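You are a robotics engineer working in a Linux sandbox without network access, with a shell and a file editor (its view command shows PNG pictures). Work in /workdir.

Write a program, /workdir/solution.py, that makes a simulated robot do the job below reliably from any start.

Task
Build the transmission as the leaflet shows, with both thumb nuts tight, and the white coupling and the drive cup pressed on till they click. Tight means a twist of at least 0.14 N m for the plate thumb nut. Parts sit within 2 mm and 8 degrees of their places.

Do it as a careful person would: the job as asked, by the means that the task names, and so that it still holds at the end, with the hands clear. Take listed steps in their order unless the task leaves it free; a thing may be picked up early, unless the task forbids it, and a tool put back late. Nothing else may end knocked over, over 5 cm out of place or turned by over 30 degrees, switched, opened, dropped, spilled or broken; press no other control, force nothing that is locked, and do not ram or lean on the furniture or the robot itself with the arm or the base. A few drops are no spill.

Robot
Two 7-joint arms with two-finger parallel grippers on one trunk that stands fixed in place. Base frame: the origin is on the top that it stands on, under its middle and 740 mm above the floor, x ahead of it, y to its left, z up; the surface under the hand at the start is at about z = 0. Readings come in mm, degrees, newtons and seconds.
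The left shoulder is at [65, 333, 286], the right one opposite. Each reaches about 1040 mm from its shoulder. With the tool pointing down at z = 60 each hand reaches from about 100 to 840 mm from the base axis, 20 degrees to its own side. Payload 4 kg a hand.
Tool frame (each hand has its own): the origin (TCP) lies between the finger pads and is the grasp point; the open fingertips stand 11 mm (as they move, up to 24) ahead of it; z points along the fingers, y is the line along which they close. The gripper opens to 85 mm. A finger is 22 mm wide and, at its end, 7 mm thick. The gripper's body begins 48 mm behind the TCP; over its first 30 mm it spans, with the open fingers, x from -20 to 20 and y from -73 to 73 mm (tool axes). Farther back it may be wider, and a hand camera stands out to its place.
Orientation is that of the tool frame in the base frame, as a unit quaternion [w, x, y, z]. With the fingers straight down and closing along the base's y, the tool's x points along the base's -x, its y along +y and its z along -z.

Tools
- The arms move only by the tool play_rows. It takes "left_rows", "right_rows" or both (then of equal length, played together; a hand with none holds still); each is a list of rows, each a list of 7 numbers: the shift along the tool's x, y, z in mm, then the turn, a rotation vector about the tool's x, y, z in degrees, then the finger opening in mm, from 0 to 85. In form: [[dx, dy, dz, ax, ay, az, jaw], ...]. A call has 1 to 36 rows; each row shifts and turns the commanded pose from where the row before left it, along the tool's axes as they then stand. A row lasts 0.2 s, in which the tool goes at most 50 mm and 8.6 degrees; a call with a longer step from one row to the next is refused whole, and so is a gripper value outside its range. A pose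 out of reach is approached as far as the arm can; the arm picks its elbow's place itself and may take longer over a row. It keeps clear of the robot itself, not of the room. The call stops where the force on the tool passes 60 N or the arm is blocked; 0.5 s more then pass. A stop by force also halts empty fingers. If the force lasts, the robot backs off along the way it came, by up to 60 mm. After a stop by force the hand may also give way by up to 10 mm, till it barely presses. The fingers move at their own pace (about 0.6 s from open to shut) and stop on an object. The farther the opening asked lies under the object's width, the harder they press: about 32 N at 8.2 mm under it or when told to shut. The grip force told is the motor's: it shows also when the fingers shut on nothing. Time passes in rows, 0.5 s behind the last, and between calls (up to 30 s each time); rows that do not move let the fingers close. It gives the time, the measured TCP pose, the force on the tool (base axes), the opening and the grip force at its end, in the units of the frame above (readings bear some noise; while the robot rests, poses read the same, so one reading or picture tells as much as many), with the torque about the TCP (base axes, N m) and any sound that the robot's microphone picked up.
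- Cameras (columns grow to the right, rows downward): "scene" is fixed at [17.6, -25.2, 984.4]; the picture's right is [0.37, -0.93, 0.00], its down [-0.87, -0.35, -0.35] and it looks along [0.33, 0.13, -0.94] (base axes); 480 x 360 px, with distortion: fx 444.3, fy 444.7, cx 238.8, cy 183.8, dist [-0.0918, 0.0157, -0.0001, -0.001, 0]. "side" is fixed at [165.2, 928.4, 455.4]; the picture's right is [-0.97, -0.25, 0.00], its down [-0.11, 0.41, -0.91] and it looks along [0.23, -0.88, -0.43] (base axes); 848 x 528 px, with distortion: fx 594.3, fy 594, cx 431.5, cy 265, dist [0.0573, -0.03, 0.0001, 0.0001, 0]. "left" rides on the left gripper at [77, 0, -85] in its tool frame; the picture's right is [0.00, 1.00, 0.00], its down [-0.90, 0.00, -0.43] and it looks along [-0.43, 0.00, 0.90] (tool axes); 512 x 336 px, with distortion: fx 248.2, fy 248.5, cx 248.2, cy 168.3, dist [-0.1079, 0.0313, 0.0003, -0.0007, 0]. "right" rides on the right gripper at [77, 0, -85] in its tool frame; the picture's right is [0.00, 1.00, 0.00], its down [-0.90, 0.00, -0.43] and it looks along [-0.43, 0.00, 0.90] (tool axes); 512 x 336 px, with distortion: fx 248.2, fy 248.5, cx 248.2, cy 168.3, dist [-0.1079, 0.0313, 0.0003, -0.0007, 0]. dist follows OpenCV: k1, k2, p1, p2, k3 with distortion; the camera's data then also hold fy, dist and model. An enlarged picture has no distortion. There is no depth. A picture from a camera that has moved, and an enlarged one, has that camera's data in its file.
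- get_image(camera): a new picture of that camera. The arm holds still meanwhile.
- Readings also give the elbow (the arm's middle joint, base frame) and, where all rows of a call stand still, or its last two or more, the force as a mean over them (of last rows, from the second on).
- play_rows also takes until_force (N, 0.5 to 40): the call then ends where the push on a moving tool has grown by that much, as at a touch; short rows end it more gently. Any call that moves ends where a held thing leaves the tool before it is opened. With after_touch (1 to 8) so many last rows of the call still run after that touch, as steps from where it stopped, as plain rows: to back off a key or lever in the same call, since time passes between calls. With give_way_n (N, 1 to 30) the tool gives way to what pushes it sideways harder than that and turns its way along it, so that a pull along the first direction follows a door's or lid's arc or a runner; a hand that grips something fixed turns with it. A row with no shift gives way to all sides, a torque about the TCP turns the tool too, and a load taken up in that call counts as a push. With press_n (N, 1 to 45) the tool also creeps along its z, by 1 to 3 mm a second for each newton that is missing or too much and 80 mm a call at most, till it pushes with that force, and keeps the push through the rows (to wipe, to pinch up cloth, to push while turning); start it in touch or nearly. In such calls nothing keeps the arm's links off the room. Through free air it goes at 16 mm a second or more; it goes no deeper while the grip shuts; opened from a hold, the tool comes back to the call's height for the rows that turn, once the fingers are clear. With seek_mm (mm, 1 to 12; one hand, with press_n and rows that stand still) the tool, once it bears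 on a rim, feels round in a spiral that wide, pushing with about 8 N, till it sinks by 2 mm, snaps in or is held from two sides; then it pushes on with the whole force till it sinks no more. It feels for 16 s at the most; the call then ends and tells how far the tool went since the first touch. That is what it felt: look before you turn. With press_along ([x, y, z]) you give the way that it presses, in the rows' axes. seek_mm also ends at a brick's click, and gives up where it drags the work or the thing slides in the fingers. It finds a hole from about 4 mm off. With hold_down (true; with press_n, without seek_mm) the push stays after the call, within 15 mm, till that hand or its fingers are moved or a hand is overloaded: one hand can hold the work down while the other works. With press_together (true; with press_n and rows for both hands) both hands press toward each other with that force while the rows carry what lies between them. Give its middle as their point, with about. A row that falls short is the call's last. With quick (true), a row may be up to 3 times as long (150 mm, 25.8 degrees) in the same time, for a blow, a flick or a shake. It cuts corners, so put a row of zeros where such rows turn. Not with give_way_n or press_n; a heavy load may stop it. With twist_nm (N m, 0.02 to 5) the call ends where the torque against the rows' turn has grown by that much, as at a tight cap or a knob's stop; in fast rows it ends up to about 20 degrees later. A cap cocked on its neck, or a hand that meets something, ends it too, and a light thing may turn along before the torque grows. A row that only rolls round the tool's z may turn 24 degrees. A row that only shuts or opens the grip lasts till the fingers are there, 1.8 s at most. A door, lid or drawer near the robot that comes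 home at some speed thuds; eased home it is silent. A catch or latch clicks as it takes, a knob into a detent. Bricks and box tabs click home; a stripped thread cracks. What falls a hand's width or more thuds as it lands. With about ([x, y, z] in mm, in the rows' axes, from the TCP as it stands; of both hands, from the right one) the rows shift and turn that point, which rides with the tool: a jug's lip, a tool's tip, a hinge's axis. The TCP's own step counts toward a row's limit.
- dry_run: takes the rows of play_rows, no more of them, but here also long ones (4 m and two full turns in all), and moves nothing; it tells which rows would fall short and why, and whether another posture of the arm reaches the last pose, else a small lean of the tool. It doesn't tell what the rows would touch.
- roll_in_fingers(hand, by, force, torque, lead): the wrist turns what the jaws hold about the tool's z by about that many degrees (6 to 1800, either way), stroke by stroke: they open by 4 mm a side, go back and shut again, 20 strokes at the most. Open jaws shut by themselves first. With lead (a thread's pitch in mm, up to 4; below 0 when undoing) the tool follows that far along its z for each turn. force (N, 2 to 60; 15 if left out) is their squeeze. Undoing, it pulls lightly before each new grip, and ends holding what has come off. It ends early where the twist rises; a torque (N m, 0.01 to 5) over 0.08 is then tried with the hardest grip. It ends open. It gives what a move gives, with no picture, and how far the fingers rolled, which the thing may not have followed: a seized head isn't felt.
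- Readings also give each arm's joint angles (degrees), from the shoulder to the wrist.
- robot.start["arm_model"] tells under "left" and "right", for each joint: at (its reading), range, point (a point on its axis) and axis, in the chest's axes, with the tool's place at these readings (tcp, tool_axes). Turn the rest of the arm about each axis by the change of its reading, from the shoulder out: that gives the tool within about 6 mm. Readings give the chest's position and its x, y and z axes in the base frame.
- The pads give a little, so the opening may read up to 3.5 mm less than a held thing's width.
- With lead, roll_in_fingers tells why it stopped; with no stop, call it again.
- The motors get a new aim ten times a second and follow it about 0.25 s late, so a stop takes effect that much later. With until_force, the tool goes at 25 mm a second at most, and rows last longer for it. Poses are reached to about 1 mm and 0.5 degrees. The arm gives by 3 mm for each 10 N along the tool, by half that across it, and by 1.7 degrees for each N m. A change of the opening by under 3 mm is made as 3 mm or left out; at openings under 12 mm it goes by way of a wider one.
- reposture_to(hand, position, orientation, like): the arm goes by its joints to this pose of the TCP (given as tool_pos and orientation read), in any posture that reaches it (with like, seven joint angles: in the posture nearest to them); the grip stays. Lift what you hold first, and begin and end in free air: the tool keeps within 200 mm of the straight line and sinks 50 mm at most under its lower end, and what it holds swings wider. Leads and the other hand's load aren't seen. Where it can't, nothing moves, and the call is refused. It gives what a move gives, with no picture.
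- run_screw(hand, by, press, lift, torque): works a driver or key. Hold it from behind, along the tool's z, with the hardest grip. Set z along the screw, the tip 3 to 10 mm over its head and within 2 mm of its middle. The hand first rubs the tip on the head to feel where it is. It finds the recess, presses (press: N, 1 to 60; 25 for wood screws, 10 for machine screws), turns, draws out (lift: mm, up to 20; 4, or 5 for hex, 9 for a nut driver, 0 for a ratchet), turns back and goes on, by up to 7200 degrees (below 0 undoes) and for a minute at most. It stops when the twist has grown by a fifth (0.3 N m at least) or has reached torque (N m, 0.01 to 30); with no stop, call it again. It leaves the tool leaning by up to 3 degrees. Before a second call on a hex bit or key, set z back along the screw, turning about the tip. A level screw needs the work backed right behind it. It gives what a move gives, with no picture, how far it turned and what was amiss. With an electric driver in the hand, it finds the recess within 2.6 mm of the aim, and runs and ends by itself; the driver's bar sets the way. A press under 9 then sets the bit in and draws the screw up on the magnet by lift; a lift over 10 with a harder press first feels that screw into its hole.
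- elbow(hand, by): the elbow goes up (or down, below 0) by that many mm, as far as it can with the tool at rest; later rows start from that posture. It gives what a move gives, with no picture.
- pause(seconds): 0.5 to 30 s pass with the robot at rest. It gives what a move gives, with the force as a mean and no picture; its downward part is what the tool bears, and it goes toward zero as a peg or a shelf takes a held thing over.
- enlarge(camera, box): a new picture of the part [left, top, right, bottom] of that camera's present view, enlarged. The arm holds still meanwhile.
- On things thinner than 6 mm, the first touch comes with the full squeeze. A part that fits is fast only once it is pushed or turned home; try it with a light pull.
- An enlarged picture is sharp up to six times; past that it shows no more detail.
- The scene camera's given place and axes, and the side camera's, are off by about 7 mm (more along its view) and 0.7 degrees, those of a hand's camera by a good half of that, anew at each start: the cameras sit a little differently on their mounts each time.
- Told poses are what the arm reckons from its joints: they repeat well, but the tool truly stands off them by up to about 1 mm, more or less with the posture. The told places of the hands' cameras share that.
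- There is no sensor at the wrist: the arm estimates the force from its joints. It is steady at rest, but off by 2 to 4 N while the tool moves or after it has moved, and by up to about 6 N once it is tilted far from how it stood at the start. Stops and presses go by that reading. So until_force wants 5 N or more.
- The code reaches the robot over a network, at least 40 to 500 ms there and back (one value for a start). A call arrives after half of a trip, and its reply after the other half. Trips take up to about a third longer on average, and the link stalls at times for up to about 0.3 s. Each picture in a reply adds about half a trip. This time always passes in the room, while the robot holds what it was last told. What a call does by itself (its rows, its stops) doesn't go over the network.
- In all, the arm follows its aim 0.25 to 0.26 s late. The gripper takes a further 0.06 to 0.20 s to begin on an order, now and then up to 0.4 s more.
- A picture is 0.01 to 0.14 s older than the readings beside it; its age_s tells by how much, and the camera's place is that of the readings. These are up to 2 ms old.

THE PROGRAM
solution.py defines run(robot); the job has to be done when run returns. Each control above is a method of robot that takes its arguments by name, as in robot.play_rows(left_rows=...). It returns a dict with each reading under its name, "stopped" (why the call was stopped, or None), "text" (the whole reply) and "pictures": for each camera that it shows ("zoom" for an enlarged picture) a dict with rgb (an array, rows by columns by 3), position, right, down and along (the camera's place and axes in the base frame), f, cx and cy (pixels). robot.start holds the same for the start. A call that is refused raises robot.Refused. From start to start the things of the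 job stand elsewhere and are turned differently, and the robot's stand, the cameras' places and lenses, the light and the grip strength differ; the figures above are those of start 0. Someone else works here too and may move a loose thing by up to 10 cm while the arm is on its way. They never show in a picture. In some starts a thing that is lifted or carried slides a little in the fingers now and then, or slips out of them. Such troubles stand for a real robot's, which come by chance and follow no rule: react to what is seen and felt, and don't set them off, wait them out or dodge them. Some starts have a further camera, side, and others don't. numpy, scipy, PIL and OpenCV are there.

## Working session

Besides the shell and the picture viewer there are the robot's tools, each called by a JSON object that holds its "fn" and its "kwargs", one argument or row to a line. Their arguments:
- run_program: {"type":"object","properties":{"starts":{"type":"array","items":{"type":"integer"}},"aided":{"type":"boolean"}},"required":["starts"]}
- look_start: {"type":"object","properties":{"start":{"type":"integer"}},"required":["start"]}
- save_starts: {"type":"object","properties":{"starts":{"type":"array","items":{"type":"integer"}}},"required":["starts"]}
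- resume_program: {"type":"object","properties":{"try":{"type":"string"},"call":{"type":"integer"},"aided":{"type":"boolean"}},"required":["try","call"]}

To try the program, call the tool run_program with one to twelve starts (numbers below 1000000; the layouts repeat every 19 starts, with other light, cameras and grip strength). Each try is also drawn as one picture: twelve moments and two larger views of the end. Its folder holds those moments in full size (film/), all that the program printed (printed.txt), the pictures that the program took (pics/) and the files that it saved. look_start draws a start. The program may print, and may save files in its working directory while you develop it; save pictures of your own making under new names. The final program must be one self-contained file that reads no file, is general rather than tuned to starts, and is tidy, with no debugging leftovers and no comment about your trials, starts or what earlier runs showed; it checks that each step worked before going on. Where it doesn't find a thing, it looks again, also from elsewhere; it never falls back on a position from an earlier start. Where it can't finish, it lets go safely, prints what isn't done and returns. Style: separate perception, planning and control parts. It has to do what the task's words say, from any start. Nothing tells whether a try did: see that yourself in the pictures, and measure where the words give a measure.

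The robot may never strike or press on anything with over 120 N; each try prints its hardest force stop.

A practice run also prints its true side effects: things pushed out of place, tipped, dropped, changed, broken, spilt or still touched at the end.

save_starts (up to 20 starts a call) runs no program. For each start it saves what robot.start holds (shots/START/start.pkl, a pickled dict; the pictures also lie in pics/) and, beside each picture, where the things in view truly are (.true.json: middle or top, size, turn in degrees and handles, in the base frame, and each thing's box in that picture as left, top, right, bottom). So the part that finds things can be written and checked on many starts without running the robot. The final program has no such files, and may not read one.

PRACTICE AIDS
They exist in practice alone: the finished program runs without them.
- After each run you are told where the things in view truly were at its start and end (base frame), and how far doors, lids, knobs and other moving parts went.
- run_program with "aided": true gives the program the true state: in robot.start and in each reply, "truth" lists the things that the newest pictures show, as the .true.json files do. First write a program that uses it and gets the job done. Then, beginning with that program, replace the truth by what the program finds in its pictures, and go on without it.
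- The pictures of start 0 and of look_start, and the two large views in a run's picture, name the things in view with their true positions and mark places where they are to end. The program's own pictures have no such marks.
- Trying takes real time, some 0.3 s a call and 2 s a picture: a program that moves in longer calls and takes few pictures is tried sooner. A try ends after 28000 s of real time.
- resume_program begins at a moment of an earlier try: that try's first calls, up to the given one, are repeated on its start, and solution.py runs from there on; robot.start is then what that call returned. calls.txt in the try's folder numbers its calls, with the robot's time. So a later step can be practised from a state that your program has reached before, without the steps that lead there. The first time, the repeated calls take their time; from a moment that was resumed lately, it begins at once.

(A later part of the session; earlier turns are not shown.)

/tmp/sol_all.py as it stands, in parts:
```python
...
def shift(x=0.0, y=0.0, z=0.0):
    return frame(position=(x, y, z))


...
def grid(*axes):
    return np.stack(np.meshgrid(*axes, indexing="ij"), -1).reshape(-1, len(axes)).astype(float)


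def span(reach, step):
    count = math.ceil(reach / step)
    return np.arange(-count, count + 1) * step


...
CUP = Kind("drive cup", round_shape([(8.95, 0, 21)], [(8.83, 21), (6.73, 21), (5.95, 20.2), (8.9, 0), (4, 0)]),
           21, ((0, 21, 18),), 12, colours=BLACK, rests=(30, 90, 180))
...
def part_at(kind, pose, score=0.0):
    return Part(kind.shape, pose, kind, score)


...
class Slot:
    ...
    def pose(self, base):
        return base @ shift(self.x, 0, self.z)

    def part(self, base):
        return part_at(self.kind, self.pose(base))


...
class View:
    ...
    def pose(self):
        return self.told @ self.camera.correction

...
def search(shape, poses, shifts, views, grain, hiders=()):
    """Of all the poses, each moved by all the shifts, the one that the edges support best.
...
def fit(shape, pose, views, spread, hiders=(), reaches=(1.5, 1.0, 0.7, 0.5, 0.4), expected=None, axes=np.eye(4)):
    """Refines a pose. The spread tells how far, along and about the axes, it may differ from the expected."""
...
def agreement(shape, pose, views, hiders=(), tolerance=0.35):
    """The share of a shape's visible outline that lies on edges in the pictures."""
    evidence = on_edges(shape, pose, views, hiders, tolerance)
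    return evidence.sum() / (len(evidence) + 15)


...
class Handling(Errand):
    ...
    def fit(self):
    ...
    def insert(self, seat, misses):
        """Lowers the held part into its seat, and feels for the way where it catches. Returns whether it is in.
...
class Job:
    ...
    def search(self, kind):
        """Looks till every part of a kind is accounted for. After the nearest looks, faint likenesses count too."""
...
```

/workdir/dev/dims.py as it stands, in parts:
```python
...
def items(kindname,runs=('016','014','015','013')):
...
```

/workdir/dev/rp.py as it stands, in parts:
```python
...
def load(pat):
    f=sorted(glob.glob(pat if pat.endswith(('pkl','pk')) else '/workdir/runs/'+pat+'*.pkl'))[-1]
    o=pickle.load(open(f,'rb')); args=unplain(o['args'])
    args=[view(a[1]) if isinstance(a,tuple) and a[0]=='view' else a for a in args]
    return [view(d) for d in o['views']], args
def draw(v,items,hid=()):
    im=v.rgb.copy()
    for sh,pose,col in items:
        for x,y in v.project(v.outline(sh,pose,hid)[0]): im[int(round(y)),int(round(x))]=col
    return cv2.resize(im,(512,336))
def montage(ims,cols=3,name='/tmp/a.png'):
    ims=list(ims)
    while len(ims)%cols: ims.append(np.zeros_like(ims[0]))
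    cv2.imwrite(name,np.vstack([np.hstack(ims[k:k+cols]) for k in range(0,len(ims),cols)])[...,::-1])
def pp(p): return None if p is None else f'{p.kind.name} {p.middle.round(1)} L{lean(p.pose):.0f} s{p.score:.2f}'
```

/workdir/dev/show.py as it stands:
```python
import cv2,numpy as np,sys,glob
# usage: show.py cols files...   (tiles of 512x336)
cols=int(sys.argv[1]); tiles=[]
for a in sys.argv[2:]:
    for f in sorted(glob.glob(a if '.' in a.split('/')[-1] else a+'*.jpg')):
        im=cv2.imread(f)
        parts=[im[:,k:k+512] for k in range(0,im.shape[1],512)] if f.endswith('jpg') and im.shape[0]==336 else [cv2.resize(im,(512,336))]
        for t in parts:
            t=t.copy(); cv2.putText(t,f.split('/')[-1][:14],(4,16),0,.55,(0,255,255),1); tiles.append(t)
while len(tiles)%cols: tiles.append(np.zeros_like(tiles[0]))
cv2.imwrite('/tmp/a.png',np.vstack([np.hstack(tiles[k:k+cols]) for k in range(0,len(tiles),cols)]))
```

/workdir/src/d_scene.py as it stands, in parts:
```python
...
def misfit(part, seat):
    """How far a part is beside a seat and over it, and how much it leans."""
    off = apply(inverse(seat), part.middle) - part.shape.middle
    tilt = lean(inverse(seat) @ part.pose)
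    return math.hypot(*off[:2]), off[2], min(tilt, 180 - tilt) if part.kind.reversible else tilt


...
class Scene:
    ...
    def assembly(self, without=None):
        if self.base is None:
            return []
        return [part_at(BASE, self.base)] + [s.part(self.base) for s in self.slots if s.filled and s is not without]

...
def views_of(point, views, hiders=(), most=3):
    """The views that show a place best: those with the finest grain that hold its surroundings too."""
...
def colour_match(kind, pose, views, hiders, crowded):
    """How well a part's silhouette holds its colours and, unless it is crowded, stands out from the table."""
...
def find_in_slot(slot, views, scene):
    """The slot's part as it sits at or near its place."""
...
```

View /tmp/a.png

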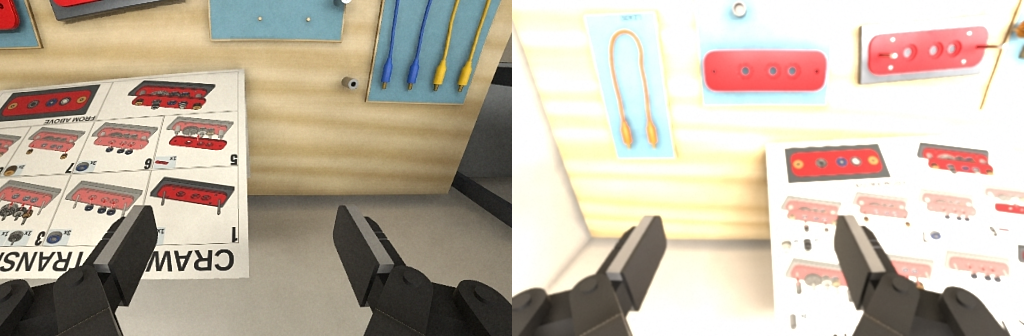

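{"fn": "save_starts", "kwargs": {
  "starts": [500,501,502,503,504,505,506,507,508,509,510,511,512,513,514,515,516,517,518,519]
}}

```text
shots/500: start.pkl, pics/000_scene.true.json, pics/000_right.true.json, pics/000_left.true.json, pics/000_side.true.json
shots/501: start.pkl, pics/000_scene.true.json, pics/000_right.true.json, pics/000_left.true.json, pics/000_side.true.json
shots/502: start.pkl, pics/000_scene.true.json, pics/000_right.true.json, pics/000_left.true.json, pics/000_side.true.json
shots/503: start.pkl, pics/000_scene.true.json, pics/000_right.true.json, pics/000_left.true.json, pics/000_side.true.json
shots/504: start.pkl, pics/000_scene.true.json, pics/000_right.true.json, pics/000_left.true.json, pics/000_side.true.json
shots/505: start.pkl, pics/000_scene.true.json, pics/000_right.true.json, pics/000_left.true.json, pics/000_side.true.json
shots/506: start.pkl, pics/000_scene.true.json, pics/000_right.true.json, pics/000_left.true.json, pics/000_side.true.json
shots/507: start.pkl, pics/000_scene.true.json, pics/000_right.true.json, pics/000_left.true.json, pics/000_side.true.json
shots/508: start.pkl, pics/000_scene.true.json, pics/000_right.true.json, pics/000_left.true.json, pics/000_side.true.json
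shots/509: start.pkl, pics/000_scene.true.json, pics/000_right.true.json, pics/000_left.true.json, pics/000_side.true.json
shots/510: start.pkl, pics/000_scene.true.json, pics/000_right.true.json, pics/000_left.true.json, pics/000_side.true.json
shots/511: start.pkl, pics/000_scene.true.json, pics/000_right.true.json, pics/000_left.true.json, pics/000_side.true.json
shots/512: start.pkl, pics/000_scene.true.json, pics/000_right.true.json, pics/000_left.true.json, pics/000_side.true.json
shots/513: start.pkl, pics/000_scene.true.json, pics/000_right.true.json, pics/000_left.true.json, pics/000_side.true.json
shots/514: start.pkl, pics/000_scene.true.json, pics/000_right.true.json, pics/000_left.true.json, pics/000_side.true.json
shots/515: start.pkl, pics/000_scene.true.json, pics/000_right.true.json, pics/000_left.true.json, pics/000_side.true.json
shots/516: start.pkl, pics/000_scene.true.json, pics/000_right.true.json, pics/000_left.true.json, pics/000_side.true.json
shots/517: start.pkl, pics/000_scene.true.json, pics/000_right.true.json, pics/000_left.true.json, pics/000_side.true.json
shots/518: start.pkl, pics/000_scene.true.json, pics/000_right.true.json, pics/000_left.true.json, pics/000_side.true.json
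shots/519: start.pkl, pics/000_scene.true.json, pics/000_right.true.json, pics/000_left.true.json, pics/000_side.true.json
```

{"fn": "save_starts", "kwargs": {
  "starts": [520,521,522,523,524,525,526,527,528,529,530,531,532,533,534,535,536,537,538,539]
}}

```text
shots/520: start.pkl, pics/000_scene.true.json, pics/000_right.true.json, pics/000_left.true.json, pics/000_side.true.json
shots/521: start.pkl, pics/000_scene.true.json, pics/000_right.true.json, pics/000_left.true.json, pics/000_side.true.json
shots/522: start.pkl, pics/000_scene.true.json, pics/000_right.true.json, pics/000_left.true.json, pics/000_side.true.json
shots/523: start.pkl, pics/000_scene.true.json, pics/000_right.true.json, pics/000_left.true.json, pics/000_side.true.json
shots/524: start.pkl, pics/000_scene.true.json, pics/000_right.true.json, pics/000_left.true.json, pics/000_side.true.json
shots/525: start.pkl, pics/000_scene.true.json, pics/000_right.true.json, pics/000_left.true.json, pics/000_side.true.json
shots/526: start.pkl, pics/000_scene.true.json, pics/000_right.true.json, pics/000_left.true.json, pics/000_side.true.json
shots/527: start.pkl, pics/000_scene.true.json, pics/000_right.true.json, pics/000_left.true.json, pics/000_side.true.json
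shots/528: start.pkl, pics/000_scene.true.json, pics/000_right.true.json, pics/000_left.true.json, pics/000_side.true.json
shots/529: start.pkl, pics/000_scene.true.json, pics/000_right.true.json, pics/000_left.true.json, pics/000_side.true.json
shots/530: start.pkl, pics/000_scene.true.json, pics/000_right.true.json, pics/000_left.true.json, pics/000_side.true.json
shots/531: start.pkl, pics/000_scene.true.json, pics/000_right.true.json, pics/000_left.true.json, pics/000_side.true.json
shots/532: start.pkl, pics/000_scene.true.json, pics/000_right.true.json, pics/000_left.true.json, pics/000_side.true.json
shots/533: start.pkl, pics/000_scene.true.json, pics/000_right.true.json, pics/000_left.true.json, pics/000_side.true.json
shots/534: start.pkl, pics/000_scene.true.json, pics/000_right.true.json, pics/000_left.true.json, pics/000_side.true.json
shots/535: start.pkl, pics/000_scene.true.json, pics/000_right.true.json, pics/000_left.true.json, pics/000_side.true.json
shots/536: start.pkl, pics/000_scene.true.json, pics/000_right.true.json, pics/000_left.true.json, pics/000_side.true.json
shots/537: start.pkl, pics/000_scene.true.json, pics/000_right.true.json, pics/000_left.true.json, pics/000_side.true.json
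shots/538: start.pkl, pics/000_scene.true.json, pics/000_right.true.json, pics/000_left.true.json, pics/000_side.true.json
shots/539: start.pkl, pics/000_scene.true.json, pics/000_right.true.json, pics/000_left.true.json, pics/000_side.true.json
```

{"fn": "save_starts", "kwargs": {
  "starts": [540,541,542,543,544,545,546,547,548,549,550,551,552,553,554,555,556,557,558,559]
}}

```text
shots/540: start.pkl, pics/000_scene.true.json, pics/000_right.true.json, pics/000_left.true.json, pics/000_side.true.json
shots/541: start.pkl, pics/000_scene.true.json, pics/000_right.true.json, pics/000_left.true.json, pics/000_side.true.json
shots/542: start.pkl, pics/000_scene.true.json, pics/000_right.true.json, pics/000_left.true.json, pics/000_side.true.json
shots/543: start.pkl, pics/000_scene.true.json, pics/000_right.true.json, pics/000_left.true.json, pics/000_side.true.json
shots/544: start.pkl, pics/000_scene.true.json, pics/000_right.true.json, pics/000_left.true.json, pics/000_side.true.json
shots/545: start.pkl, pics/000_scene.true.json, pics/000_right.true.json, pics/000_left.true.json, pics/000_side.true.json
shots/546: start.pkl, pics/000_scene.true.json, pics/000_right.true.json, pics/000_left.true.json, pics/000_side.true.json
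shots/547: start.pkl, pics/000_scene.true.json, pics/000_right.true.json, pics/000_left.true.json, pics/000_side.true.json
shots/548: start.pkl, pics/000_scene.true.json, pics/000_right.true.json, pics/000_left.true.json, pics/000_side.true.json
shots/549: start.pkl, pics/000_scene.true.json, pics/000_right.true.json, pics/000_left.true.json, pics/000_side.true.json
shots/550: start.pkl, pics/000_scene.true.json, pics/000_right.true.json, pics/000_left.true.json, pics/000_side.true.json
shots/551: start.pkl, pics/000_scene.true.json, pics/000_right.true.json, pics/000_left.true.json, pics/000_side.true.json
shots/552: start.pkl, pics/000_scene.true.json, pics/000_right.true.json, pics/000_left.true.json, pics/000_side.true.json
shots/553: start.pkl, pics/000_scene.true.json, pics/000_right.true.json, pics/000_left.true.json, pics/000_side.true.json
shots/554: start.pkl, pics/000_scene.true.json, pics/000_right.true.json, pics/000_left.true.json, pics/000_side.true.json
shots/555: start.pkl, pics/000_scene.true.json, pics/000_right.true.json, pics/000_left.true.json, pics/000_side.true.json
shots/556: start.pkl, pics/000_scene.true.json, pics/000_right.true.json, pics/000_left.true.json, pics/000_side.true.json
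shots/557: start.pkl, pics/000_scene.true.json, pics/000_right.true.json, pics/000_left.true.json, pics/000_side.true.json
shots/558: start.pkl, pics/000_scene.true.json, pics/000_right.true.json, pics/000_left.true.json, pics/000_side.true.json
shots/559: start.pkl, pics/000_scene.true.json, pics/000_right.true.json, pics/000_left.true.json, pics/000_side.true.json
```

```bash
cd /workdir; python3 - <<'E'
import glob,cv2,numpy as np,re
rows={}
for f in glob.glob('shots/5??/pics/000_left.png'):
    s=int(re.search(r'(?:start|shots/)(\d+)',f).group(1))
    r=[]
    for h in ('left','right'):
        im=cv2.imread(f.replace('left',h))[:200]
        r+= [np.median(im[...,1]), (im[...,1]>248).mean()]
    rows[s]=r
print(len(rows))
a=np.array([(s,*r) for s,r in rows.items()])
np.set_printoptions(precision=2,suppress=True)
print(a[np.argsort(-np.maximum(a[:,1],a[:,3]))][:8]); print(a[np.argsort(np.minimum(a[:,1],a[:,3]))][:4])
E
ls shots/
```

```text
60
[[554.   198.     0.11 154.     0.01]
 [543.   194.     0.04 131.     0.  ]
 [513.   191.     0.03 144.     0.  ]
 [540.   184.     0.05 154.     0.  ]
 [520.   183.     0.   147.     0.  ]
 [559.   182.     0.   147.     0.  ]
 [547.   182.     0.02 133.     0.  ]
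 [501.   174.     0.   166.     0.  ]]
[[514. 145.   0. 101.   0.]
 [537. 121.   0. 101.   0.]
 [551. 166.   0. 102.   0.]
 [505. 138.   0. 104.   0.]]
0
1
10
11
12
13
14
15
16
17
18
2
3
4
5
500
501
502
503
504
505
506
507
508
509
510
511
512
513
514
515
516
517
518
519
520
521
522
523
524
525
526
527
528
529
530
531
532
533
534
535
536
537
538
539
540
541
542
543
544
545
546
547
548
549
550
551
552
553
554
555
556
557
558
559
6
7
8
9
```

```bash
cd /workdir/runs/024_start70; grep -n "did not get hold" printed.txt | head -3; awk '/did not get hold/{c++} c<2' printed.txt | tail -32 | cut -c1-200
```

```text
156:upper idler bearing: the fingers did not get hold of the bearing
174:upper axle bearing: the fingers did not get hold of the bearing
179:upper axle bearing: the fingers did not get hold of the bearing
[547 t790] PLAN upper motor bearing 5.4s right from [295.61 261.82  17.46] lean 0 tilt 0 w 22 open 38 cost 2.4 
[553 t809]   again bearing d105 0.1s [296.42 260.97  14.03] lean 0.1 hd -0.0 moved [ 0.81 -0.85  0.07] s0.73 truth[sealed bearing d[ 0.42 -2.03 -0.47] tilt0]
[556 t811]   there True [296.2  260.95  14.15] 0.66/0.74 d106
[561 t817]   hand d107 0.1s foot [ 0.05  0.41 26.95] change [0.13 0.41 0.13] [0.06 0.3  0.  ] s0.81
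[565 t822]   base d108 0.2s [322.52  87.27  -0.57] lean 0.1 hd -104.1 moved [ 1.03 -2.21 -0.56] s0.67
[569 t825]   hand d109 0.1s foot [ 0.01  0.43 26.94] change [-0.04  0.02 -0.  ] [ 0.02 -0.04 -0.  ] s0.78
[569 t825]   seat d110 vs base [ 0.13 -0.04 -0.13] alone [0.35 0.36 0.29]
[571 t830]   touch bearing over 1.0 [0.23 0.01] F [-0.6  0.7  1.2]
[577 t835]   base d111 0.1s [323.06  87.64  -0.58] lean 0.0 hd -103.8 moved [ 0.54  0.37 -0.01] s0.72
[577 t835]   slot d112 0.1s bearing misfit [0.34 0.4  2.06] s0.70 truth[sealed bearing d[ 0.1  -2.31 -0.68] tilt0]
[577 t835] PLAN upper idler bearing 21.6s right from [243.41 373.68  17.56] lean 0 tilt 5 w 22 open 38 cost 3.5 
[582 t862]   again bearing d113 0.1s [244.01 372.66  13.83] lean 0.1 hd 0.0 moved [ 0.6  -1.02 -0.23] s0.83 truth[sealed bearing d[ 0.01 -2.34 -0.67] tilt0]
[585 t865]   there True [244.06 372.69  13.83] 0.53/0.83 d114
[587 t868]   .. play_rows   stopped in row 1 (right hand): the held thing left the tool; the commanded pose is now the
upper idler bearing: the fingers did not get hold of the bearing
[607 t894]   over d115 1.5s 12 views; missing [] new bearing [241. 374.  18.] L0 s0.78 T;
[607 t894] PLAN upper idler bearing 42.1s left from [296.48 376.27  17.49] lean 0 tilt -5 w 22 open 38 cost 6.2 
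[612 t932]   again bearing d116 0.1s [293.01 373.11  13.77] lean 0.1 hd -0.0 moved [-3.46 -3.16 -0.21] s0.63 truth[sealed bearing d[-1.99 -1.88 -0.73] tilt0]
[615 t934]   there True [293.03 373.12  13.88] 0.46/0.65 d117
[620 t940]   hand d118 0.1s foot [ 1.33  0.05 28.25] change [0.58 0.05 0.11] [-0.01 -0.14  0.  ] s0.82
[624 t945]   base d119 0.2s [322.06  88.6   -1.19] lean 0.1 hd -104.5 moved [-1.01  0.97 -0.6 ] s0.67
[628 t947]   hand d120 0.1s foot [ 1.38  0.06 28.2 ] change [ 0.05  0.01 -0.05] [ 0.02 -0.16 -0.  ] s0.86
[628 t947]   seat d121 vs base [-0.03  0.11  0.04] alone [-0.17  0.91  0.02]
[630 t951]   touch bearing over 7.8 [ 0.02 -0.98] F [1.  0.1 0.6]
[634 t953]   hand d122 0.1s foot [ 1.42  0.07 28.17] change [ 0.04  0.01 -0.04] [ 0.02  0.01 -0.  ] s0.86
[634 t953]   seat d123 vs base [-0.32  0.24  0.09] alone [0.08 0.63 0.14]
[636 t958]   touch bearing over 1.8 [-0.27 -0.11] F [0.8 0.6 0.8]
[642 t962]   base d124 0.1s [321.6   89.87   0.7 ] lean 0.1 hd -104.4 moved [-0.45  1.27  1.89] s0.59
[642 t962]   slot d125 0.1s bearing misfit [0.42 0.19 0.33] s0.57 truth[sealed bearing d[-1.87 -0.05  0.39] tilt0] truth[upper plate d[ 1.13 10.95  4.39] tilt0]
[642 t962] PLAN upper axle bearing 19.1s right from [241.24 374.32  17.64] lean 0 tilt 5 w 22 open 38 cost 6.3 
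[648 t992]   again bearing d126 0.1s [243.23 373.1   14.21] lean 0.0 hd -0.0 moved [ 1.98 -1.22  0.08] s0.77 truth[sealed bearing d[ 0.23 -1.9  -0.29] tilt0]
[651 t994]   there True [243.28 373.13  14.11] 0.64/0.75 d127
```

```bash
cd /workdir; cat src/b_kit.py | sed -n 1,198p
```

```text
# ======================================================================================
# The kit and the robot's own measures
# ======================================================================================

POCKETS = (-39.0, -11.0, 29.0)  # along the base, from its MOTOR end
STUDS = (-74.0, 74.0)
LOWER_TOP, UPPER_TOP, PLATE_THICKNESS, POCKET_DEPTH, STUD_TOP = 24.0, 63.0, 8.0, 4.0, 69.0
MAT_TOP, PEG_SHOULDER, PLATE_REST = 7.0, 14.0, 15.0
PITCH = 1.0  # of the studs' thread
SEAL_RADIUS = 7.5  # to the middle of the blue ring on either face of a bearing
HUB_FOOT = 8.7  # how far a shaft stands out under its hub
CUP_FIT, COUPLING_FIT = 8.0, 7.2  # how far it goes into them


Colour = IntEnum("Colour", "WOOD MAT RED BLUE BRASS GREY BLACK GLARE OTHER", start=0)


def plate_shape(bottom, on_block):
    """One of the two red plates; the lower one comes with its block and studs."""
    top = bottom + PLATE_THICKNESS
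    floor = top - POCKET_DEPTH
    centres = ((72, 12), (-72, 12), (-72, -12), (72, -12))
    rim = [(x + 15.9 * math.cos(a), y + 15.9 * math.sin(a)) for quarter, (x, y) in enumerate(centres)
           for a in np.radians(90 * quarter + 22.5 * np.arange(5))]
    edges = [polygon(rim, top), polygon(rim, bottom)]
    edges += [circle(r, z, x) for x in POCKETS for r, z in ((11.55, top), (6.5, floor), (6.5, bottom))]
    bores = [(x, *bore) for x in POCKETS for bore in ((6.5, bottom, floor), (11.55, floor, top))]
    boxes = [((-87.9, -12, bottom), (87.9, 12, top)), ((-72, -27.9, bottom), (72, 27.9, top))]
    cylinders = [(x, y, 15.7, bottom, top) for x, y in centres]
    if on_block:
        edges.append(polygon([(97.6, 41.8), (-97.6, 41.8), (-97.6, -41.8), (97.6, -41.8)], bottom - 0.4, 4))
        edges += [circle(2.05, STUD_TOP, x) for x in STUDS]
        boxes.append(((-97.6, -41.8, 0), (97.6, 41.8, bottom - 0.4)))
        cylinders += [(x, 0, 2.9, top, STUD_TOP - 1) for x in STUDS]
    else:
        edges += [circle(3.6, z, x) for x in STUDS for z in (top, bottom)]
        bores += [(x, 3.6, bottom, top) for x in STUDS]
    return Shape(edges, cylinders, boxes, bores)


def round_shape(cylinders, rims):
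    return Shape([circle(*rim) for rim in rims], [(0, 0, *cylinder) for cylinder in cylinders])


def gear_shape(radius, height):
    return round_shape([(3.75, 1.1, height - 1.1), (5.85, HUB_FOOT, 35), (radius, 15, 27)],
                       [(2.65, height), (3.75, height - 1.1), (5.85, 35), (5.85, 27), (radius, 27),
                        (radius, 15), (5.85, 15), (5.85, HUB_FOOT), (3.75, 1.1), (2.65, 0)])


@dataclass(eq=False)
class Kind:
    """A sort of part. Its frame has the origin in the middle of its foot and z along its axis."""
    name: str
    shape: Shape
    height: float
    zones: tuple = ()          # where it may be gripped, the best first: (z0, z1, width)
    hold: float = 8.0          # the length of contact with the pads that is wanted
    drop: float = 0.0          # how far over its seat it may be let go
    reversible: bool = False   # whether either end may be the top
    most_tilt: float = 90.0    # the largest angle between tool and axis when it is fitted
    colours: tuple = ()        # its own colour first, then those of shade and reflections
    rests: tuple = ()          # the leans in which it can lie when it isn't upright
    evident: float = 0.23      # the score that tells it in its slot from the empty slot
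    topples: tuple = ()        # leans from which it falls upright when it is let go
    crisp: float = 1.0         # how much of its outline shows as a clean edge; teeth don't


STEEL = (Colour.GREY, Colour.BLACK, Colour.WOOD, Colour.MAT, Colour.RED)
BRASS = (Colour.BRASS, Colour.GREY, Colour.BLACK, Colour.WOOD, Colour.OTHER)
BLACK = (Colour.BLACK, Colour.GREY)
BASE = Kind("base", plate_shape(LOWER_TOP - PLATE_THICKNESS, True), STUD_TOP)
PLATE = Kind("upper plate", plate_shape(0, False), 8, ((0, 8, 56),), most_tilt=0, evident=0.4)
BEARING = Kind("bearing", round_shape([(10.95, 0, 7)], [(r, z) for r in (10.82, 9.48, 5.6, 4.46) for z in (0, 7)]),
               7, ((0, 7, 22),), 4.2, 2.5, True, 22, (Colour.BLUE, *STEEL), (30, 90), 0.45, (45,))
SMALL_GEAR = Kind("small gear", gear_shape(12.95, 56), 56, ((37, 55, 7.5), (15, 27, 23)), 15,
                  colours=BRASS, rests=(63, 90, 105), crisp=0.85)
IDLER_GEAR = Kind("idler gear", gear_shape(16.95, 48), 48, ((37, 47, 7.5), (15, 27, 31)), 10,
                  colours=STEEL, rests=(52, 90, 119), crisp=0.75)
LARGE_GEAR = Kind("large gear", gear_shape(24.9, 56), 56, ((37, 55, 7.5), (15, 27, 47)), 15,
                  colours=BLACK, rests=(37, 90, 124), crisp=0.7)
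SLEEVE = Kind("sleeve", round_shape([(7.9, 0, 31)], [(r, z) for r in (7.85, 4.16) for z in (0, 31)]),
              31, ((0, 31, 15.5),), 14, reversible=True, colours=STEEL, rests=(30, 90))
NUT = Kind("thumb nut", round_shape([(8.9, 0, 13), (9.9, 2.5, 13)],
                                    [(9.9, 13), (3.22, 13), (9.9, 2.5), (8.85, 0), (3.85, 0)]),
           13, ((1, 13, 20),), 8, 4.0, most_tilt=40, colours=BRASS, rests=(34, 90, 180))
CUP = Kind("drive cup", round_shape([(8.95, 0, 21)], [(8.83, 21), (6.73, 21), (5.95, 20.2), (8.9, 0), (4, 0)]),
           21, ((0, 21, 18),), 12, colours=BLACK, rests=(30, 90, 180))
COUPLING = Kind("coupling", round_shape([(8, 0, 9.4), (5.5, 9.4, 13.9)],
                                        [(8, 0), (8, 3.9), (8, 5.8), (8, 9.4), (5.5, 13.9), (4.5, 15), (4, 0)]),
                15, ((0, 9.4, 16),), 7, 2.5, most_tilt=40, colours=(Colour.GREY,), rests=(30, 90, 180))
GEARS, FASTENED = (SMALL_GEAR, IDLER_GEAR, LARGE_GEAR), (NUT, CUP, COUPLING)
PEGGED = {BEARING: PEG_SHOULDER, PLATE: PLATE_REST}  # the levels at which they are laid out on pegs
ROUND_KINDS = (BEARING, *GEARS, SLEEVE, *FASTENED)


@dataclass(eq=False)
class Part(Solid):
    kind: Kind = None
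    score: float = 0.0
    unsure: bool = False  # whether it wants a close look before anything is planned for it


def part_at(kind, pose, score=0.0):
    return Part(kind.shape, pose, kind, score)


def end_for_end(pose, kind):
    return pose @ shift(z=kind.height) @ turn("x", 180)


@dataclass(eq=False)
class Slot:
    """A part's place in the finished transmission, in the base's frame."""
    name: str
    kind: Kind
    x: float
    z: float
    host: Kind     # what it goes on or into
    mouth: float   # the height at which its foot first meets the assembly
    filled: bool = False
    done: bool = False

    def pose(self, base):
        return base @ shift(self.x, 0, self.z)

    def part(self, base):
        return part_at(self.kind, self.pose(base))


def leaflet_steps():
    """The slots in the leaflet's order."""
    shafts, ends = list(zip(("motor", "idler", "axle"), POCKETS)), list(zip(("motor", "axle"), STUDS))
    gears = list(zip(GEARS, POCKETS))
    lower, upper = LOWER_TOP - POCKET_DEPTH, UPPER_TOP - POCKET_DEPTH
    gear_foot = lower + BEARING.height - HUB_FOOT
    shaft_top = gear_foot + SMALL_GEAR.height
    return [*(Slot(f"lower {name} bearing", BEARING, x, lower, BASE, LOWER_TOP) for name, x in shafts),
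            *(Slot(gear.name, gear, x, gear_foot, BEARING, lower + BEARING.height) for gear, x in gears),
            *(Slot(f"sleeve at the {name} end", SLEEVE, x, LOWER_TOP, BASE, STUD_TOP) for name, x in ends),
            Slot("upper plate", PLATE, 0, UPPER_TOP - PLATE_THICKNESS, BASE, shaft_top),
            *(Slot(f"upper {name} bearing", BEARING, x, upper, PLATE, shaft_top) for name, x in shafts),
            *(Slot(f"thumb nut at the {name} end", NUT, x, UPPER_TOP, BASE, STUD_TOP) for name, x in ends),
            Slot("drive cup", CUP, POCKETS[2], shaft_top - CUP_FIT, BEARING, shaft_top),
            Slot("coupling", COUPLING, POCKETS[0], shaft_top - COUPLING_FIT, BEARING, shaft_top)]


def box(low, high, pose=np.eye(4)):
    return Solid(Shape(boxes=[(low, high)]), pose)


def post(radius, bottom, top, pose):
    return Solid(Shape(cylinders=[(0, 0, radius, bottom, top)]), pose)


def leaflet_stand(foot, width):
    """The leaning leaflet and the room behind it, from the middle of its front edge."""
    return box((0, -width / 2, -20), (250, width / 2, 305), foot @ turn("y", 25))


COLUMNS = {hand: Solid(Shape(cylinders=[(0, 0, 49, 0, 200), (0, 0, 64, 200, 345)]), shift(60, y))
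           for hand, y in (("left", 330), ("right", -330))}
MAST = [post(52, 0, 85, shift()), box((-110, -28, 80), (77, 28, 108)), post(22, 0, 1000, shift(z=105) @ turn("y", -14))]
TOOL_DOWN = turn("y", 180)
FULL_OPENING, PAD_HALF_WIDTH, PAD_LENGTH, WRIST_LENGTH = 85.0, 11.0, 37.5, 310.0


def fingertip(opening):
    """How far the fingertips stand ahead of the TCP."""
    return math.sqrt(57.15 ** 2 - (opening / 2 - 6) ** 2) - 32.85


@cache
def finger_shape(opening):
    """The fingers and their links, as they block the hand camera's view."""
    half, tip = opening / 2, fingertip(opening)
    boxes = []
    for side in (-1, 1):
        for width, inner, outer, near, far in ((11, 0, 7.5, 0, 38), (7.5, 7, 13, 6, 42), (14, 2, 31, 37, 56),
                                               (20, -8, 42, 56, 75)):
            y = sorted((side * (half + inner), side * (half + outer)))
            boxes.append(((-width, y[0], tip - far), (width, y[1], tip - near)))
    return Shape(boxes=boxes)


@cache
def hand_points(opening):
    """Points on the surface of the hand, in the tool's frame; close together at the fingertips."""
    body = [((-20, -73, -97), (20, 73, -48)), ((-38, -38, -175), (38, 38, -95)), ((-57, -15, -122), (-35, 15, -82)),
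            ((35, -14, -118), (97, 14, -82)), ((30, -46, -175), (79, 46, -125))]
    found = []
    for low, high in finger_shape(opening).boxes + body:
        step = 4.5 if high[2] > fingertip(opening) - 10 else 14
        points = grid(*(np.linspace(a, b, 2 * math.ceil((b - a) / step / 2) + 1) for a, b in zip(low, high)))
        found.append(points[(np.isclose(points, low) | np.isclose(points, high)).sum(1) >= 2 - (step < 5)])
    return np.vstack(found)
```

```bash
cd /workdir/runs/024_start70; tr -s ' ' < log.txt | awk '$1>=553 && $1<=560 || $1>=582 && $1<=590 || $1>=648 && $1<=656' | cut -c1-330; grep -c "held thing left" ../0*/printed.txt | grep -v ':0' | tr '\n' ' '
```

```text
554 t810.0 play_rows right [-0.7 0.9 -0.27 0.08 0.05 0.02] 38.0 {} -> [296.5 262.7 128. ] F[-1.6 -0.4 0.3] M[ 0.18 -0.41 -0.07] w38.5 {}
555 t811.4 play_rows right [-0.14 -0.1 77.32 0.03 -0.03 0.01] 38.0 {} -> [295.8 262.9 50.9] F[0. 0. 0.2] M[ 0.07 -0.07 -0.07] w38.5 {}
557 t812.7 play_rows right [-0.19 -0.2 9.02 -0.05 -0.03 0.01] 38.0 {'until_force': 6.0} -> [295.6 262.4 41.2] F[-0.8 0.9 1. ] M[-0.07 -0.13 -0.09] w38.5 {}
558 t814.4 play_rows right [0. 0. 0. 0. 0. 0.] 13.0 {} -> [295.6 262.3 41.1] F[-0.9 0.9 1.2] M[-0.06 -0.14 -0.09] w21.1 {}
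559 t815.8 play_rows right [ -0.01 0. -12. 0. 0. -0. ] 13.0 {} -> [295.7 262.7 53.9] F[0.3 0. 0.1] M[ 0.03 -0.13 -0.05] w21.1 {}
560 t817.3 play_rows right [ -0.04 0.01 -74.04 -0. -0. -0. ] 13.0 {} -> [295.6 262.3 126.9] F[-1. 0.2 -0.1] M[ 0.03 -0.2 -0.05] w21.1 {}
583 t863.1 play_rows right [-0.67 0.85 0.03 0.05 0.09 -0.02] 38.0 {} -> [242.6 372.6 128.4] F[ 0.5 0.9 -0.9] M[-0.06 -0.01 -0.03] w38.5 {}
584 t864.6 play_rows right [-6.92 0.24 77.1 0.03 0.03 -0.01] 38.0 {} -> [243.3 372. 50.7] F[-0.2 1.3 -0.8] M[-0.25 -0.01 0.02] w38.5 {}
586 t866.0 play_rows right [-0.78 -0.01 8.64 0.08 0.04 -0. ] 38.0 {'until_force': 6.0} -> [243.4 371.9 42. ] F[-0.4 0.7 -0.6] M[ 0.03 -0.06 0.03] w38.5 {}
587 t867.7 play_rows right [0. 0. 0. 0. 0. 0.] 13.0 {} -> [244.2 372.2 44.5] F[-0.1 0.1 1.2] M[ 0.04 -0.09 -0.03] w13.3 {'stopped': 'stopped in row 1 (right hand): the held thing left the tool; the commanded pose is now the measured one', 'stopped in row 1 (right hand)': 'the held thing left the tool; the commanded pose is now t
588 t868.9 play_rows right [0. 0. 0. 0. 0. 0.] 38.0 {} -> [244.2 372.2 44.3] F[-0.3 0.3 0.4] M[ 0.04 -0.1 -0.03] w38.5 {}
589 t869.6 play_rows right [0. 0. 0. 0. 0. 0.] 38.0 {} -> [244.2 372.3 44.5] F[-0.3 0.3 0.4] M[ 0.05 -0.09 -0.03] w38.5 {}
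590 t871.4 play_rows right [ 7.12 -0.16 -81.54 0. -0. -0. ] 38.0 {} -> [244.3 372.1 126.2] F[-0.6 0.5 -0.8] M[ 0.02 -0.12 0.06] w38.5 {}
649 t992.5 play_rows right [-1.77 1.24 -0.33 -0.03 0.01 0.1 ] 38.0 {} -> [244.7 373. 128. ] F[-0.5 1.1 0. ] M[-0.08 -0.02 -0.01] w38.5 {}
650 t993.8 play_rows right [-6.65 -0.33 76.85 -0.03 0. 0.06] 38.0 {} -> [243.3 372.1 51.3] F[-0.5 0.5 0. ] M[-0.06 -0.17 0. ] w38.5 {}
652 t995.2 play_rows right [-0.7 0.17 8.78 -0.03 -0.02 -0.06] 38.0 {'until_force': 6.0} -> [243.6 372.6 42.7] F[0.2 0.7 0.1] M[0.02 0.01 0.01] w38.5 {}
653 t996.0 play_rows right [-0.05 0.01 0.48 -0. -0.01 -0.04] 38.0 {'until_force': 6.0} -> [243.6 372.5 42.5] F[-0.1 0.7 0.1] M[ 0.01 -0.04 0.04] w38.5 {}
654 t997.1 play_rows right [0. 0. 0. 0. 0. 0.] 13.0 {} -> [244. 373.5 44.7] F[0. 0.2 2.5] M[-0.04 -0.06 0.06] w12.6 {}
655 t998.1 play_rows right [0. 0. 0. 0. 0. 0.] 38.0 {} -> [243.7 372.6 41.6] F[-0.3 -0.1 0.2] M[ 0.1 -0.06 0.06] w38.5 {}
656 t998.9 play_rows right [0. 0. 0. 0. 0. 0.] 38.0 {} -> [243.7 372.6 41.7] F[-0.3 -0.1 0.2] M[ 0.1 -0.06 0.06] w38.5 {}
../014_start0/printed.txt:1 ../014_start21/printed.txt:1 ../016_start0/printed.txt:7 ../016_start1/printed.txt:4 ../016_start27/printed.txt:2 ../017_start41/printed.txt:4 ../017_start46/printed.txt:4 ../017_start51/printed.txt:4 ../017_start52/printed.txt:2 ../020_start54/printed.txt:2 ../020_start55/printed.txt:2 ../020_start64/printed.txt:6 ../021_start100/printed.txt:4 ../021_start101/printed.txt:5 ../021_start103/printed.txt:5 ../021_start106/printed.txt:3 ../021_start108/printed.txt:1 ../021_start110/printed.txt:2 ../022_start100/printed.txt:2 ../024_start66/printed.txt:3 ../024_start68/printed.txt:3 ../024_start69/printed.txt:3 ../024_start70/printed.txt:1 
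```

```bash
cd /workdir/runs/024_start70; grep -n "drive cup" printed.txt | head -30 | cut -c1-230; ls | grep -E "^d2(0[5-9]|1[0-4])"; cd /workdir; python3 dev/show.py 1 runs/024_start70/d209
```

```text
3:[74 t121]   over d003 48.1s 32 views; missing [] new upper plate [ 399. -150.   20.] L0 s0.69 T; idler gear [227. 476.  24.] L0 s0.72 T; thumb nut [ 163. -273.    7.] L0 s0.51 T; thumb nut [ 120. -236.    7.] L0 s0.50 T; bearing
293:[1191 t2319] PLAN drive cup 1.2s left from [ 320.47 -186.09   17.58] lean 0 tilt 0 w 18 open 34 cost 0.0 
294:[1196 t2326]   again drive cup d203 0.2s [ 318.61 -184.94    7.16] lean 0.0 hd -0.0 moved [-1.86  1.14  0.08] s0.49 
298:[1209 t2340] FORCED DROP drive cup [314.14  59.17 110.87]
299:drive cup: forced drop
301:[1228 t2362]   over d208 29.7s 12 views; missing [] new drive cup [314.  58.  80.] L21 s0.30 ;
302:[1235 t2411]   again drive cup d209 3.1s None
305:[1278 t2448]   over d212 89.2s 32 views; missing ['drive cup'] new 
306:[1285 t2496]   again drive cup d213 3.6s None
307:[1302 t2550]   over d214 10.3s 12 views; missing ['drive cup'] new 
308:[1318 t2590]   over d215 12.5s 12 views; missing ['drive cup'] new coupling [ 248. -184.   15.] L0 s0.47 T;
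310:[1334 t2630]   over d217 23.5s 12 views; missing ['drive cup'] new 
311:[1351 t2681]   over d218 11.8s 12 views; missing ['drive cup'] new 
312:[1367 t2725]   over d219 3.3s 12 views; missing ['drive cup'] new 
313:[1385 t2758]   over d220 11.6s 12 views; missing ['drive cup'] new 
314:[1401 t2799]   over d221 11.8s 12 views; missing ['drive cup'] new 
315:[1408 t2840]   again drive cup d222 2.3s None
317:[1424 t2863]   over d224 30.6s 12 views; missing ['drive cup'] new 
319:[1440 t2914]   over d226 16.5s 12 views; missing ['drive cup'] new 
320:[1447 t2962]   again drive cup d227 3.1s None
321:[1464 t2987]   over d228 2.8s 12 views; missing ['drive cup'] new 
322:[1482 t3009]   over d229 7.0s 12 views; missing ['drive cup'] new 
323:[1498 t3042]   over d230 5.0s 12 views; missing ['drive cup'] new 
324:[1516 t3072]   over d231 6.3s 12 views; missing ['drive cup'] new 
325:drive cup: no drive cup is in sight
327:[1559 t3114]   over d233 40.5s 32 views; missing ['drive cup'] new 
328:[1576 t3166]   over d234 9.1s 12 views; missing ['drive cup'] new 
329:[1592 t3219]   over d235 7.5s 12 views; missing ['drive cup'] new 
331:[1608 t3252]   over d237 21.0s 12 views; missing ['drive cup'] new 
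332:[1615 t3302]   again drive cup d238 3.2s None
d205_hand.jpg
d205_hand.pkl
d206_base.jpg
d206_base.pkl
d207_base.jpg
d207_base.pkl
d208_over.pkl
d209_again.jpg
d209_again.pkl
d210_base.jpg
d210_base.pkl
d211_base.jpg
d211_base.pkl
d212_over.pkl
d213_again.jpg
d213_again.pkl
d214_over.pkl
```

View /tmp/a.png

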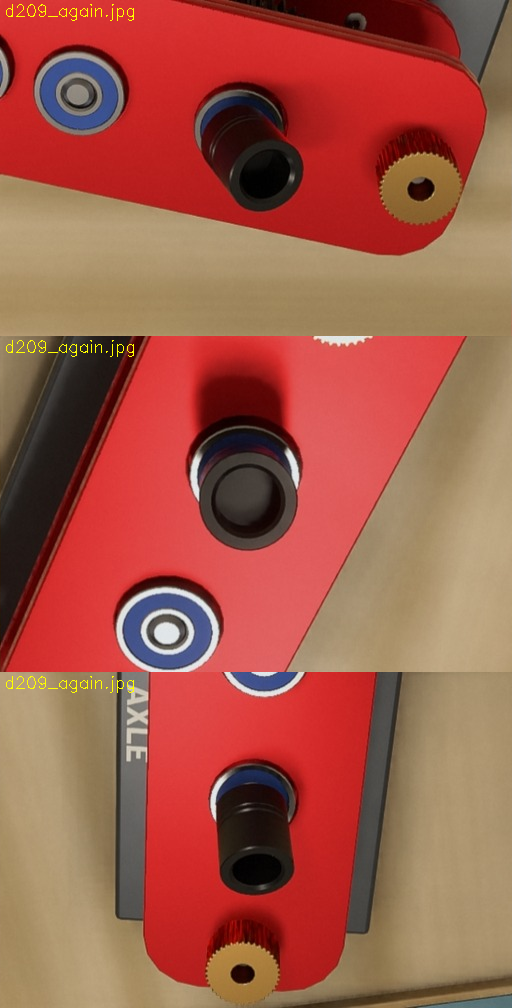

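```bash
cd /workdir/dev; export OMP_NUM_THREADS=1 OPENBLAS_NUM_THREADS=1; sed -n 293,365p ../src/d_scene.py; cat > /tmp/w9.py <<'E'
import sys; sys.path.insert(0,'/workdir/dev')
from rp import *
for tag in ('d208','d209','d213'):
    views,args=load('024_start70/'+tag)
    scene=[a for a in args if isinstance(a,Scene)][0]
    slot=[s for s in scene.slots if s.kind is CUP][0]
    seat=slot.part(scene.base)
    ch=views_of(seat.middle,views) if len(views)>3 else views
    f=find_in_slot(slot,ch,scene); hid=scene.assembly(without=slot)
    print(tag,slot.filled,pp(f),np.array(misfit(f,seat.pose)),agreement(f.shape,f.pose,ch,hid),colour_match(CUP,f.pose,ch,hid,True),seat.middle, len(scene.mistaken))
    if tag=='d209': montage([draw(v,[(f.shape,f.pose,(0,255,0))]) for v in ch])
E
python3 /tmp/w9.py
```

```text
    x, y, z = part.middle - other.middle
    return other.shape is part.shape and math.hypot(x, y) < 7 + 0.8 * abs(z) and abs(z) < 25


def rated(kind, pose, views, scene, hiders):
    """A guess with its score: by edges, by colours and by how usual such a pose is."""
    part, room = part_at(kind, pose), gap(apply(pose, kind.shape.edges[::3, :3]), hiders)
    usual = 1 if lean(pose) < 10 else 0.85 if lean(pose) < 150 else 0.75
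    if kind is BEARING and pose[2, 3] < PEG_SHOULDER - 3.5:
        usual *= 0.85
    if room < -5 or gap(part.middle[None], scene.leads) < 5:
        usual *= 0.5
    for other in hiders:
        if doubles(part, other):
            usual *= 0.4 * (other.distance(part.middle) > 2.5)
    usual *= 0.7 ** scene.refuted(part)
    colours = colour_match(kind, pose, views, hiders, room < 6 or scene.on_assembly(part))
    part.score = usual * colours * agreement(kind.shape, pose, views, hiders) / kind.crisp
    return part


def best_of(parts):
    return max(parts, key=lambda part: part.score)


def seek_upright(kind, cells, views, scene, hiders):
    """The best upright pose of a kind with its axis through one of the cells."""
    middle, found = cells.mean(0) * (1, 1, 0), []
    levels = {*scene.floor(middle + grid(span(12, 6), span(12, 6), [0])), *[PEG_SHOULDER] * (kind is BEARING)}
    for level in levels:
        pose = search(kind.shape, [shift(*middle[:2], level)], cells * (1, 1, 0) - middle, views, 1.2, hiders)
        pose = fit(kind.shape, pose, views, (3, 3, 0.3, 0.2, 0.2, 1), hiders, (2, 1.5, 1, 0.7))
        found.append(rated(kind, pose, views, scene, hiders))
    return best_of(found)


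def seek_fallen(kind, cells, views, scene, hiders, anyhow=False):
    """The best pose of a kind that rests with its middle over one of the cells: in one of its
    usual leans, or anyhow, as it may when it has dropped onto other things."""
    middle, found, reach = cells.mean(0) * (1, 1, 0), [], 110
    offsets = cells[:, :2] - middle[:2]
    ground = scene.relief(middle + grid(span(reach, 1), span(reach, 1), [0])).reshape(2 * reach + 1, -1)
    for tilt in range(0, 91 if kind.reversible else 181, 15) if anyhow else kind.rests:
        poses, shifts = [], []
        for way in range(0, 360, 15 if tilt % 180 else 360):
            pose = turn("z", way) @ turn("y", tilt) @ shift(*-kind.shape.middle)
            rims = apply(pose, kind.shape.edges[::3, :3])
            i, j = np.clip(np.round(offsets[:, None] + rims[:, :2]).astype(int) + reach, 0, 2 * reach).T
            heights = (ground[i, j].T - rims[:, 2]).max(1)
            usual = np.median(heights)
            poses.append(shift(*middle[:2], usual) @ pose)
            shifts.append(np.vstack([np.c_[offsets, heights - usual + rise] for rise in (0, 5)[:1 + anyhow]]))
        pose = search(kind.shape, poses, shifts, views[:2 + anyhow], 1.5, () if anyhow else hiders)
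        spread = (3, 3, 3, 1, 10, 10) if anyhow else (3, 3, 0.3, 1, 3, 10)
        pose = fit(kind.shape, pose, views, spread, hiders, (3, 2.5, 2, 1.5, 1.2, 1, 0.7),
                   axes=spun_like(np.eye(4), pose @ turn("y", -tilt)) if tilt % 180 else np.eye(4))
        found.append(rated(kind, pose, views, scene, hiders))
        found[-1].score *= 0.9 ** anyhow
    return best_of(found)


def patches(scene, views, hiders):
    """The patches of cells that may be parts. Steel mirrors the table, so that only a sleeve's top shows."""
    found = []
    for level in (14, 34):
        chart = Overhead(views, hiders, level)
        leads = np.zeros(chart.seen.shape, bool)
        for lead in scene.leads:
            leads |= lead.distance(chart.cells * (1, 1, 0)) < 0
        for cells in chart.blobs(chart.strange(scene) & ~leads, 6, 90):
            known = any(np.linalg.norm(other[:, :2] - cells[:, :2].mean(0), axis=1).min() < 5 for other in found)
            if rectangle(cells)[1] < 130 and not known:
                found.append(cells)
d208 False drive cup [314.2  57.9  76.6] L3 s0.15 [ 2.94 -0.49  2.77] 0.30564208361181483 0.5059620870007426 [314.02  60.84  77.08] 0
d209 False drive cup [313.5  57.7  76. ] L1 s0.16 [ 3.15 -1.08  0.8 ] 0.278515427758317 0.5755153353901062 [314.02  60.84  77.08] 0
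d213 False drive cup [314.4  58.4  75.5] L3 s0.18 [ 3.28 -0.57  2.88] 0.3277760621181199 0.5375927082934889 [314.97  61.63  76.09] 1
```

```bash
cd /workdir/dev; export OMP_NUM_THREADS=1 OPENBLAS_NUM_THREADS=1; sed -n 296,304p ../runs/024_start70/printed.txt | cut -c1-200; cat > /tmp/w9.py <<'E'
import sys; sys.path.insert(0,'/workdir/dev')
from rp import *
views,args=load('024_start70/d209')
scene=[a for a in args if isinstance(a,Scene)][0]
slot=[s for s in scene.slots if s.kind is CUP][0]
seat=slot.part(scene.base)
f=find_in_slot(slot,views,scene); hid=scene.assembly(without=slot)
ims=[draw(v,[(f.shape,f.pose,(0,255,0))]+[(p.shape,p.pose,(255,255,0)) for p in hid if p.pose[2,3]>50]) for v in views]
for dz in (0,2,4,6,8):
    p=search(CUP.shape,[shift(z=dz)@seat.pose],grid(span(4,.5),span(4,.5),[0]),views,0.6,hid)
    p=fit(CUP.shape,p,views,(2,2,3,4,4,1),hid,(1.2,1,.7,.5,.4,.4)); q=part_at(CUP,p)
    print(dz,pp(q),np.array(misfit(q,seat.pose)),agreement(CUP.shape,p,views,hid),[round(agreement(CUP.shape,fit(CUP.shape,p,[v],(2,2,1,1,1,1),hid,(1.2,1,.7,.5,.4,.4)),[v],hid),2) for v in views],colour_match(CUP,p,views,hid,True))
pal=np.array([(200,160,90),(0,160,160),(255,0,0),(0,0,255),(200,200,0),(128,128,128),(0,0,0),(255,255,255),(255,0,255)],np.uint8)
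montage(ims+[pal[v.colours] for v in views])
E
python3 /tmp/w9.py
```

```text
[1204 t2334]   hand d205 0.1s foot [-0.41  0.04 33.28] change [-0.11  0.04  0.03] [-0.15  0.19 -0.  ] s0.74
[1208 t2339]   base d206 0.2s [320.66  88.04  -0.25] lean 0.0 hd -104.4 moved [-1.   -0.05 -0.64] s0.82
[1209 t2340] FORCED DROP drive cup [314.14  59.17 110.87]
drive cup: forced drop
[1228 t2362]   base d207 0.2s [321.2   88.89   0.26] lean 0.0 hd -104.5 moved [0.55 0.85 0.52] s0.76
[1228 t2362]   over d208 29.7s 12 views; missing [] new drive cup [314.  58.  80.] L21 s0.30 ;
[1235 t2411]   again drive cup d209 3.1s None
[1278 t2448]   base d210 0.2s None
[1278 t2448]   base d211 1.1s [321.65  90.07  -0.63] lean 0.2 hd -103.3 moved [ 0.44  1.18 -0.9 ] s0.37
0 drive cup [313.6  56.8  77.5] L3 s0.00 [4.03 0.42 2.72] 0.30235782528158367 [np.float64(0.31), np.float64(0.56), np.float64(0.29)] 0.5972074994005808
2 drive cup [313.6  56.4  78.6] L0 s0.00 [4.42 1.55 0.46] 0.3339101191921868 [np.float64(0.32), np.float64(0.56), np.float64(0.3)] 0.597673962660654
4 drive cup [314.7  57.3  80.1] L4 s0.00 [3.6  3.06 4.41] 0.349009512161849 [np.float64(0.31), np.float64(0.4), np.float64(0.26)] 0.5969612070329511
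6 drive cup [315.1  56.8  82. ] L3 s0.00 [4.15 4.89 2.61] 0.30229532282155736 [np.float64(0.31), np.float64(0.38), np.float64(0.23)] 0.5869841259468082
8 drive cup [313.2  56.7  85.4] L4 s0.00 [4.26 8.31 4.22] 0.31152205365512264 [np.float64(0.21), np.float64(0.3), np.float64(0.5)] 0.5353101490201275
```

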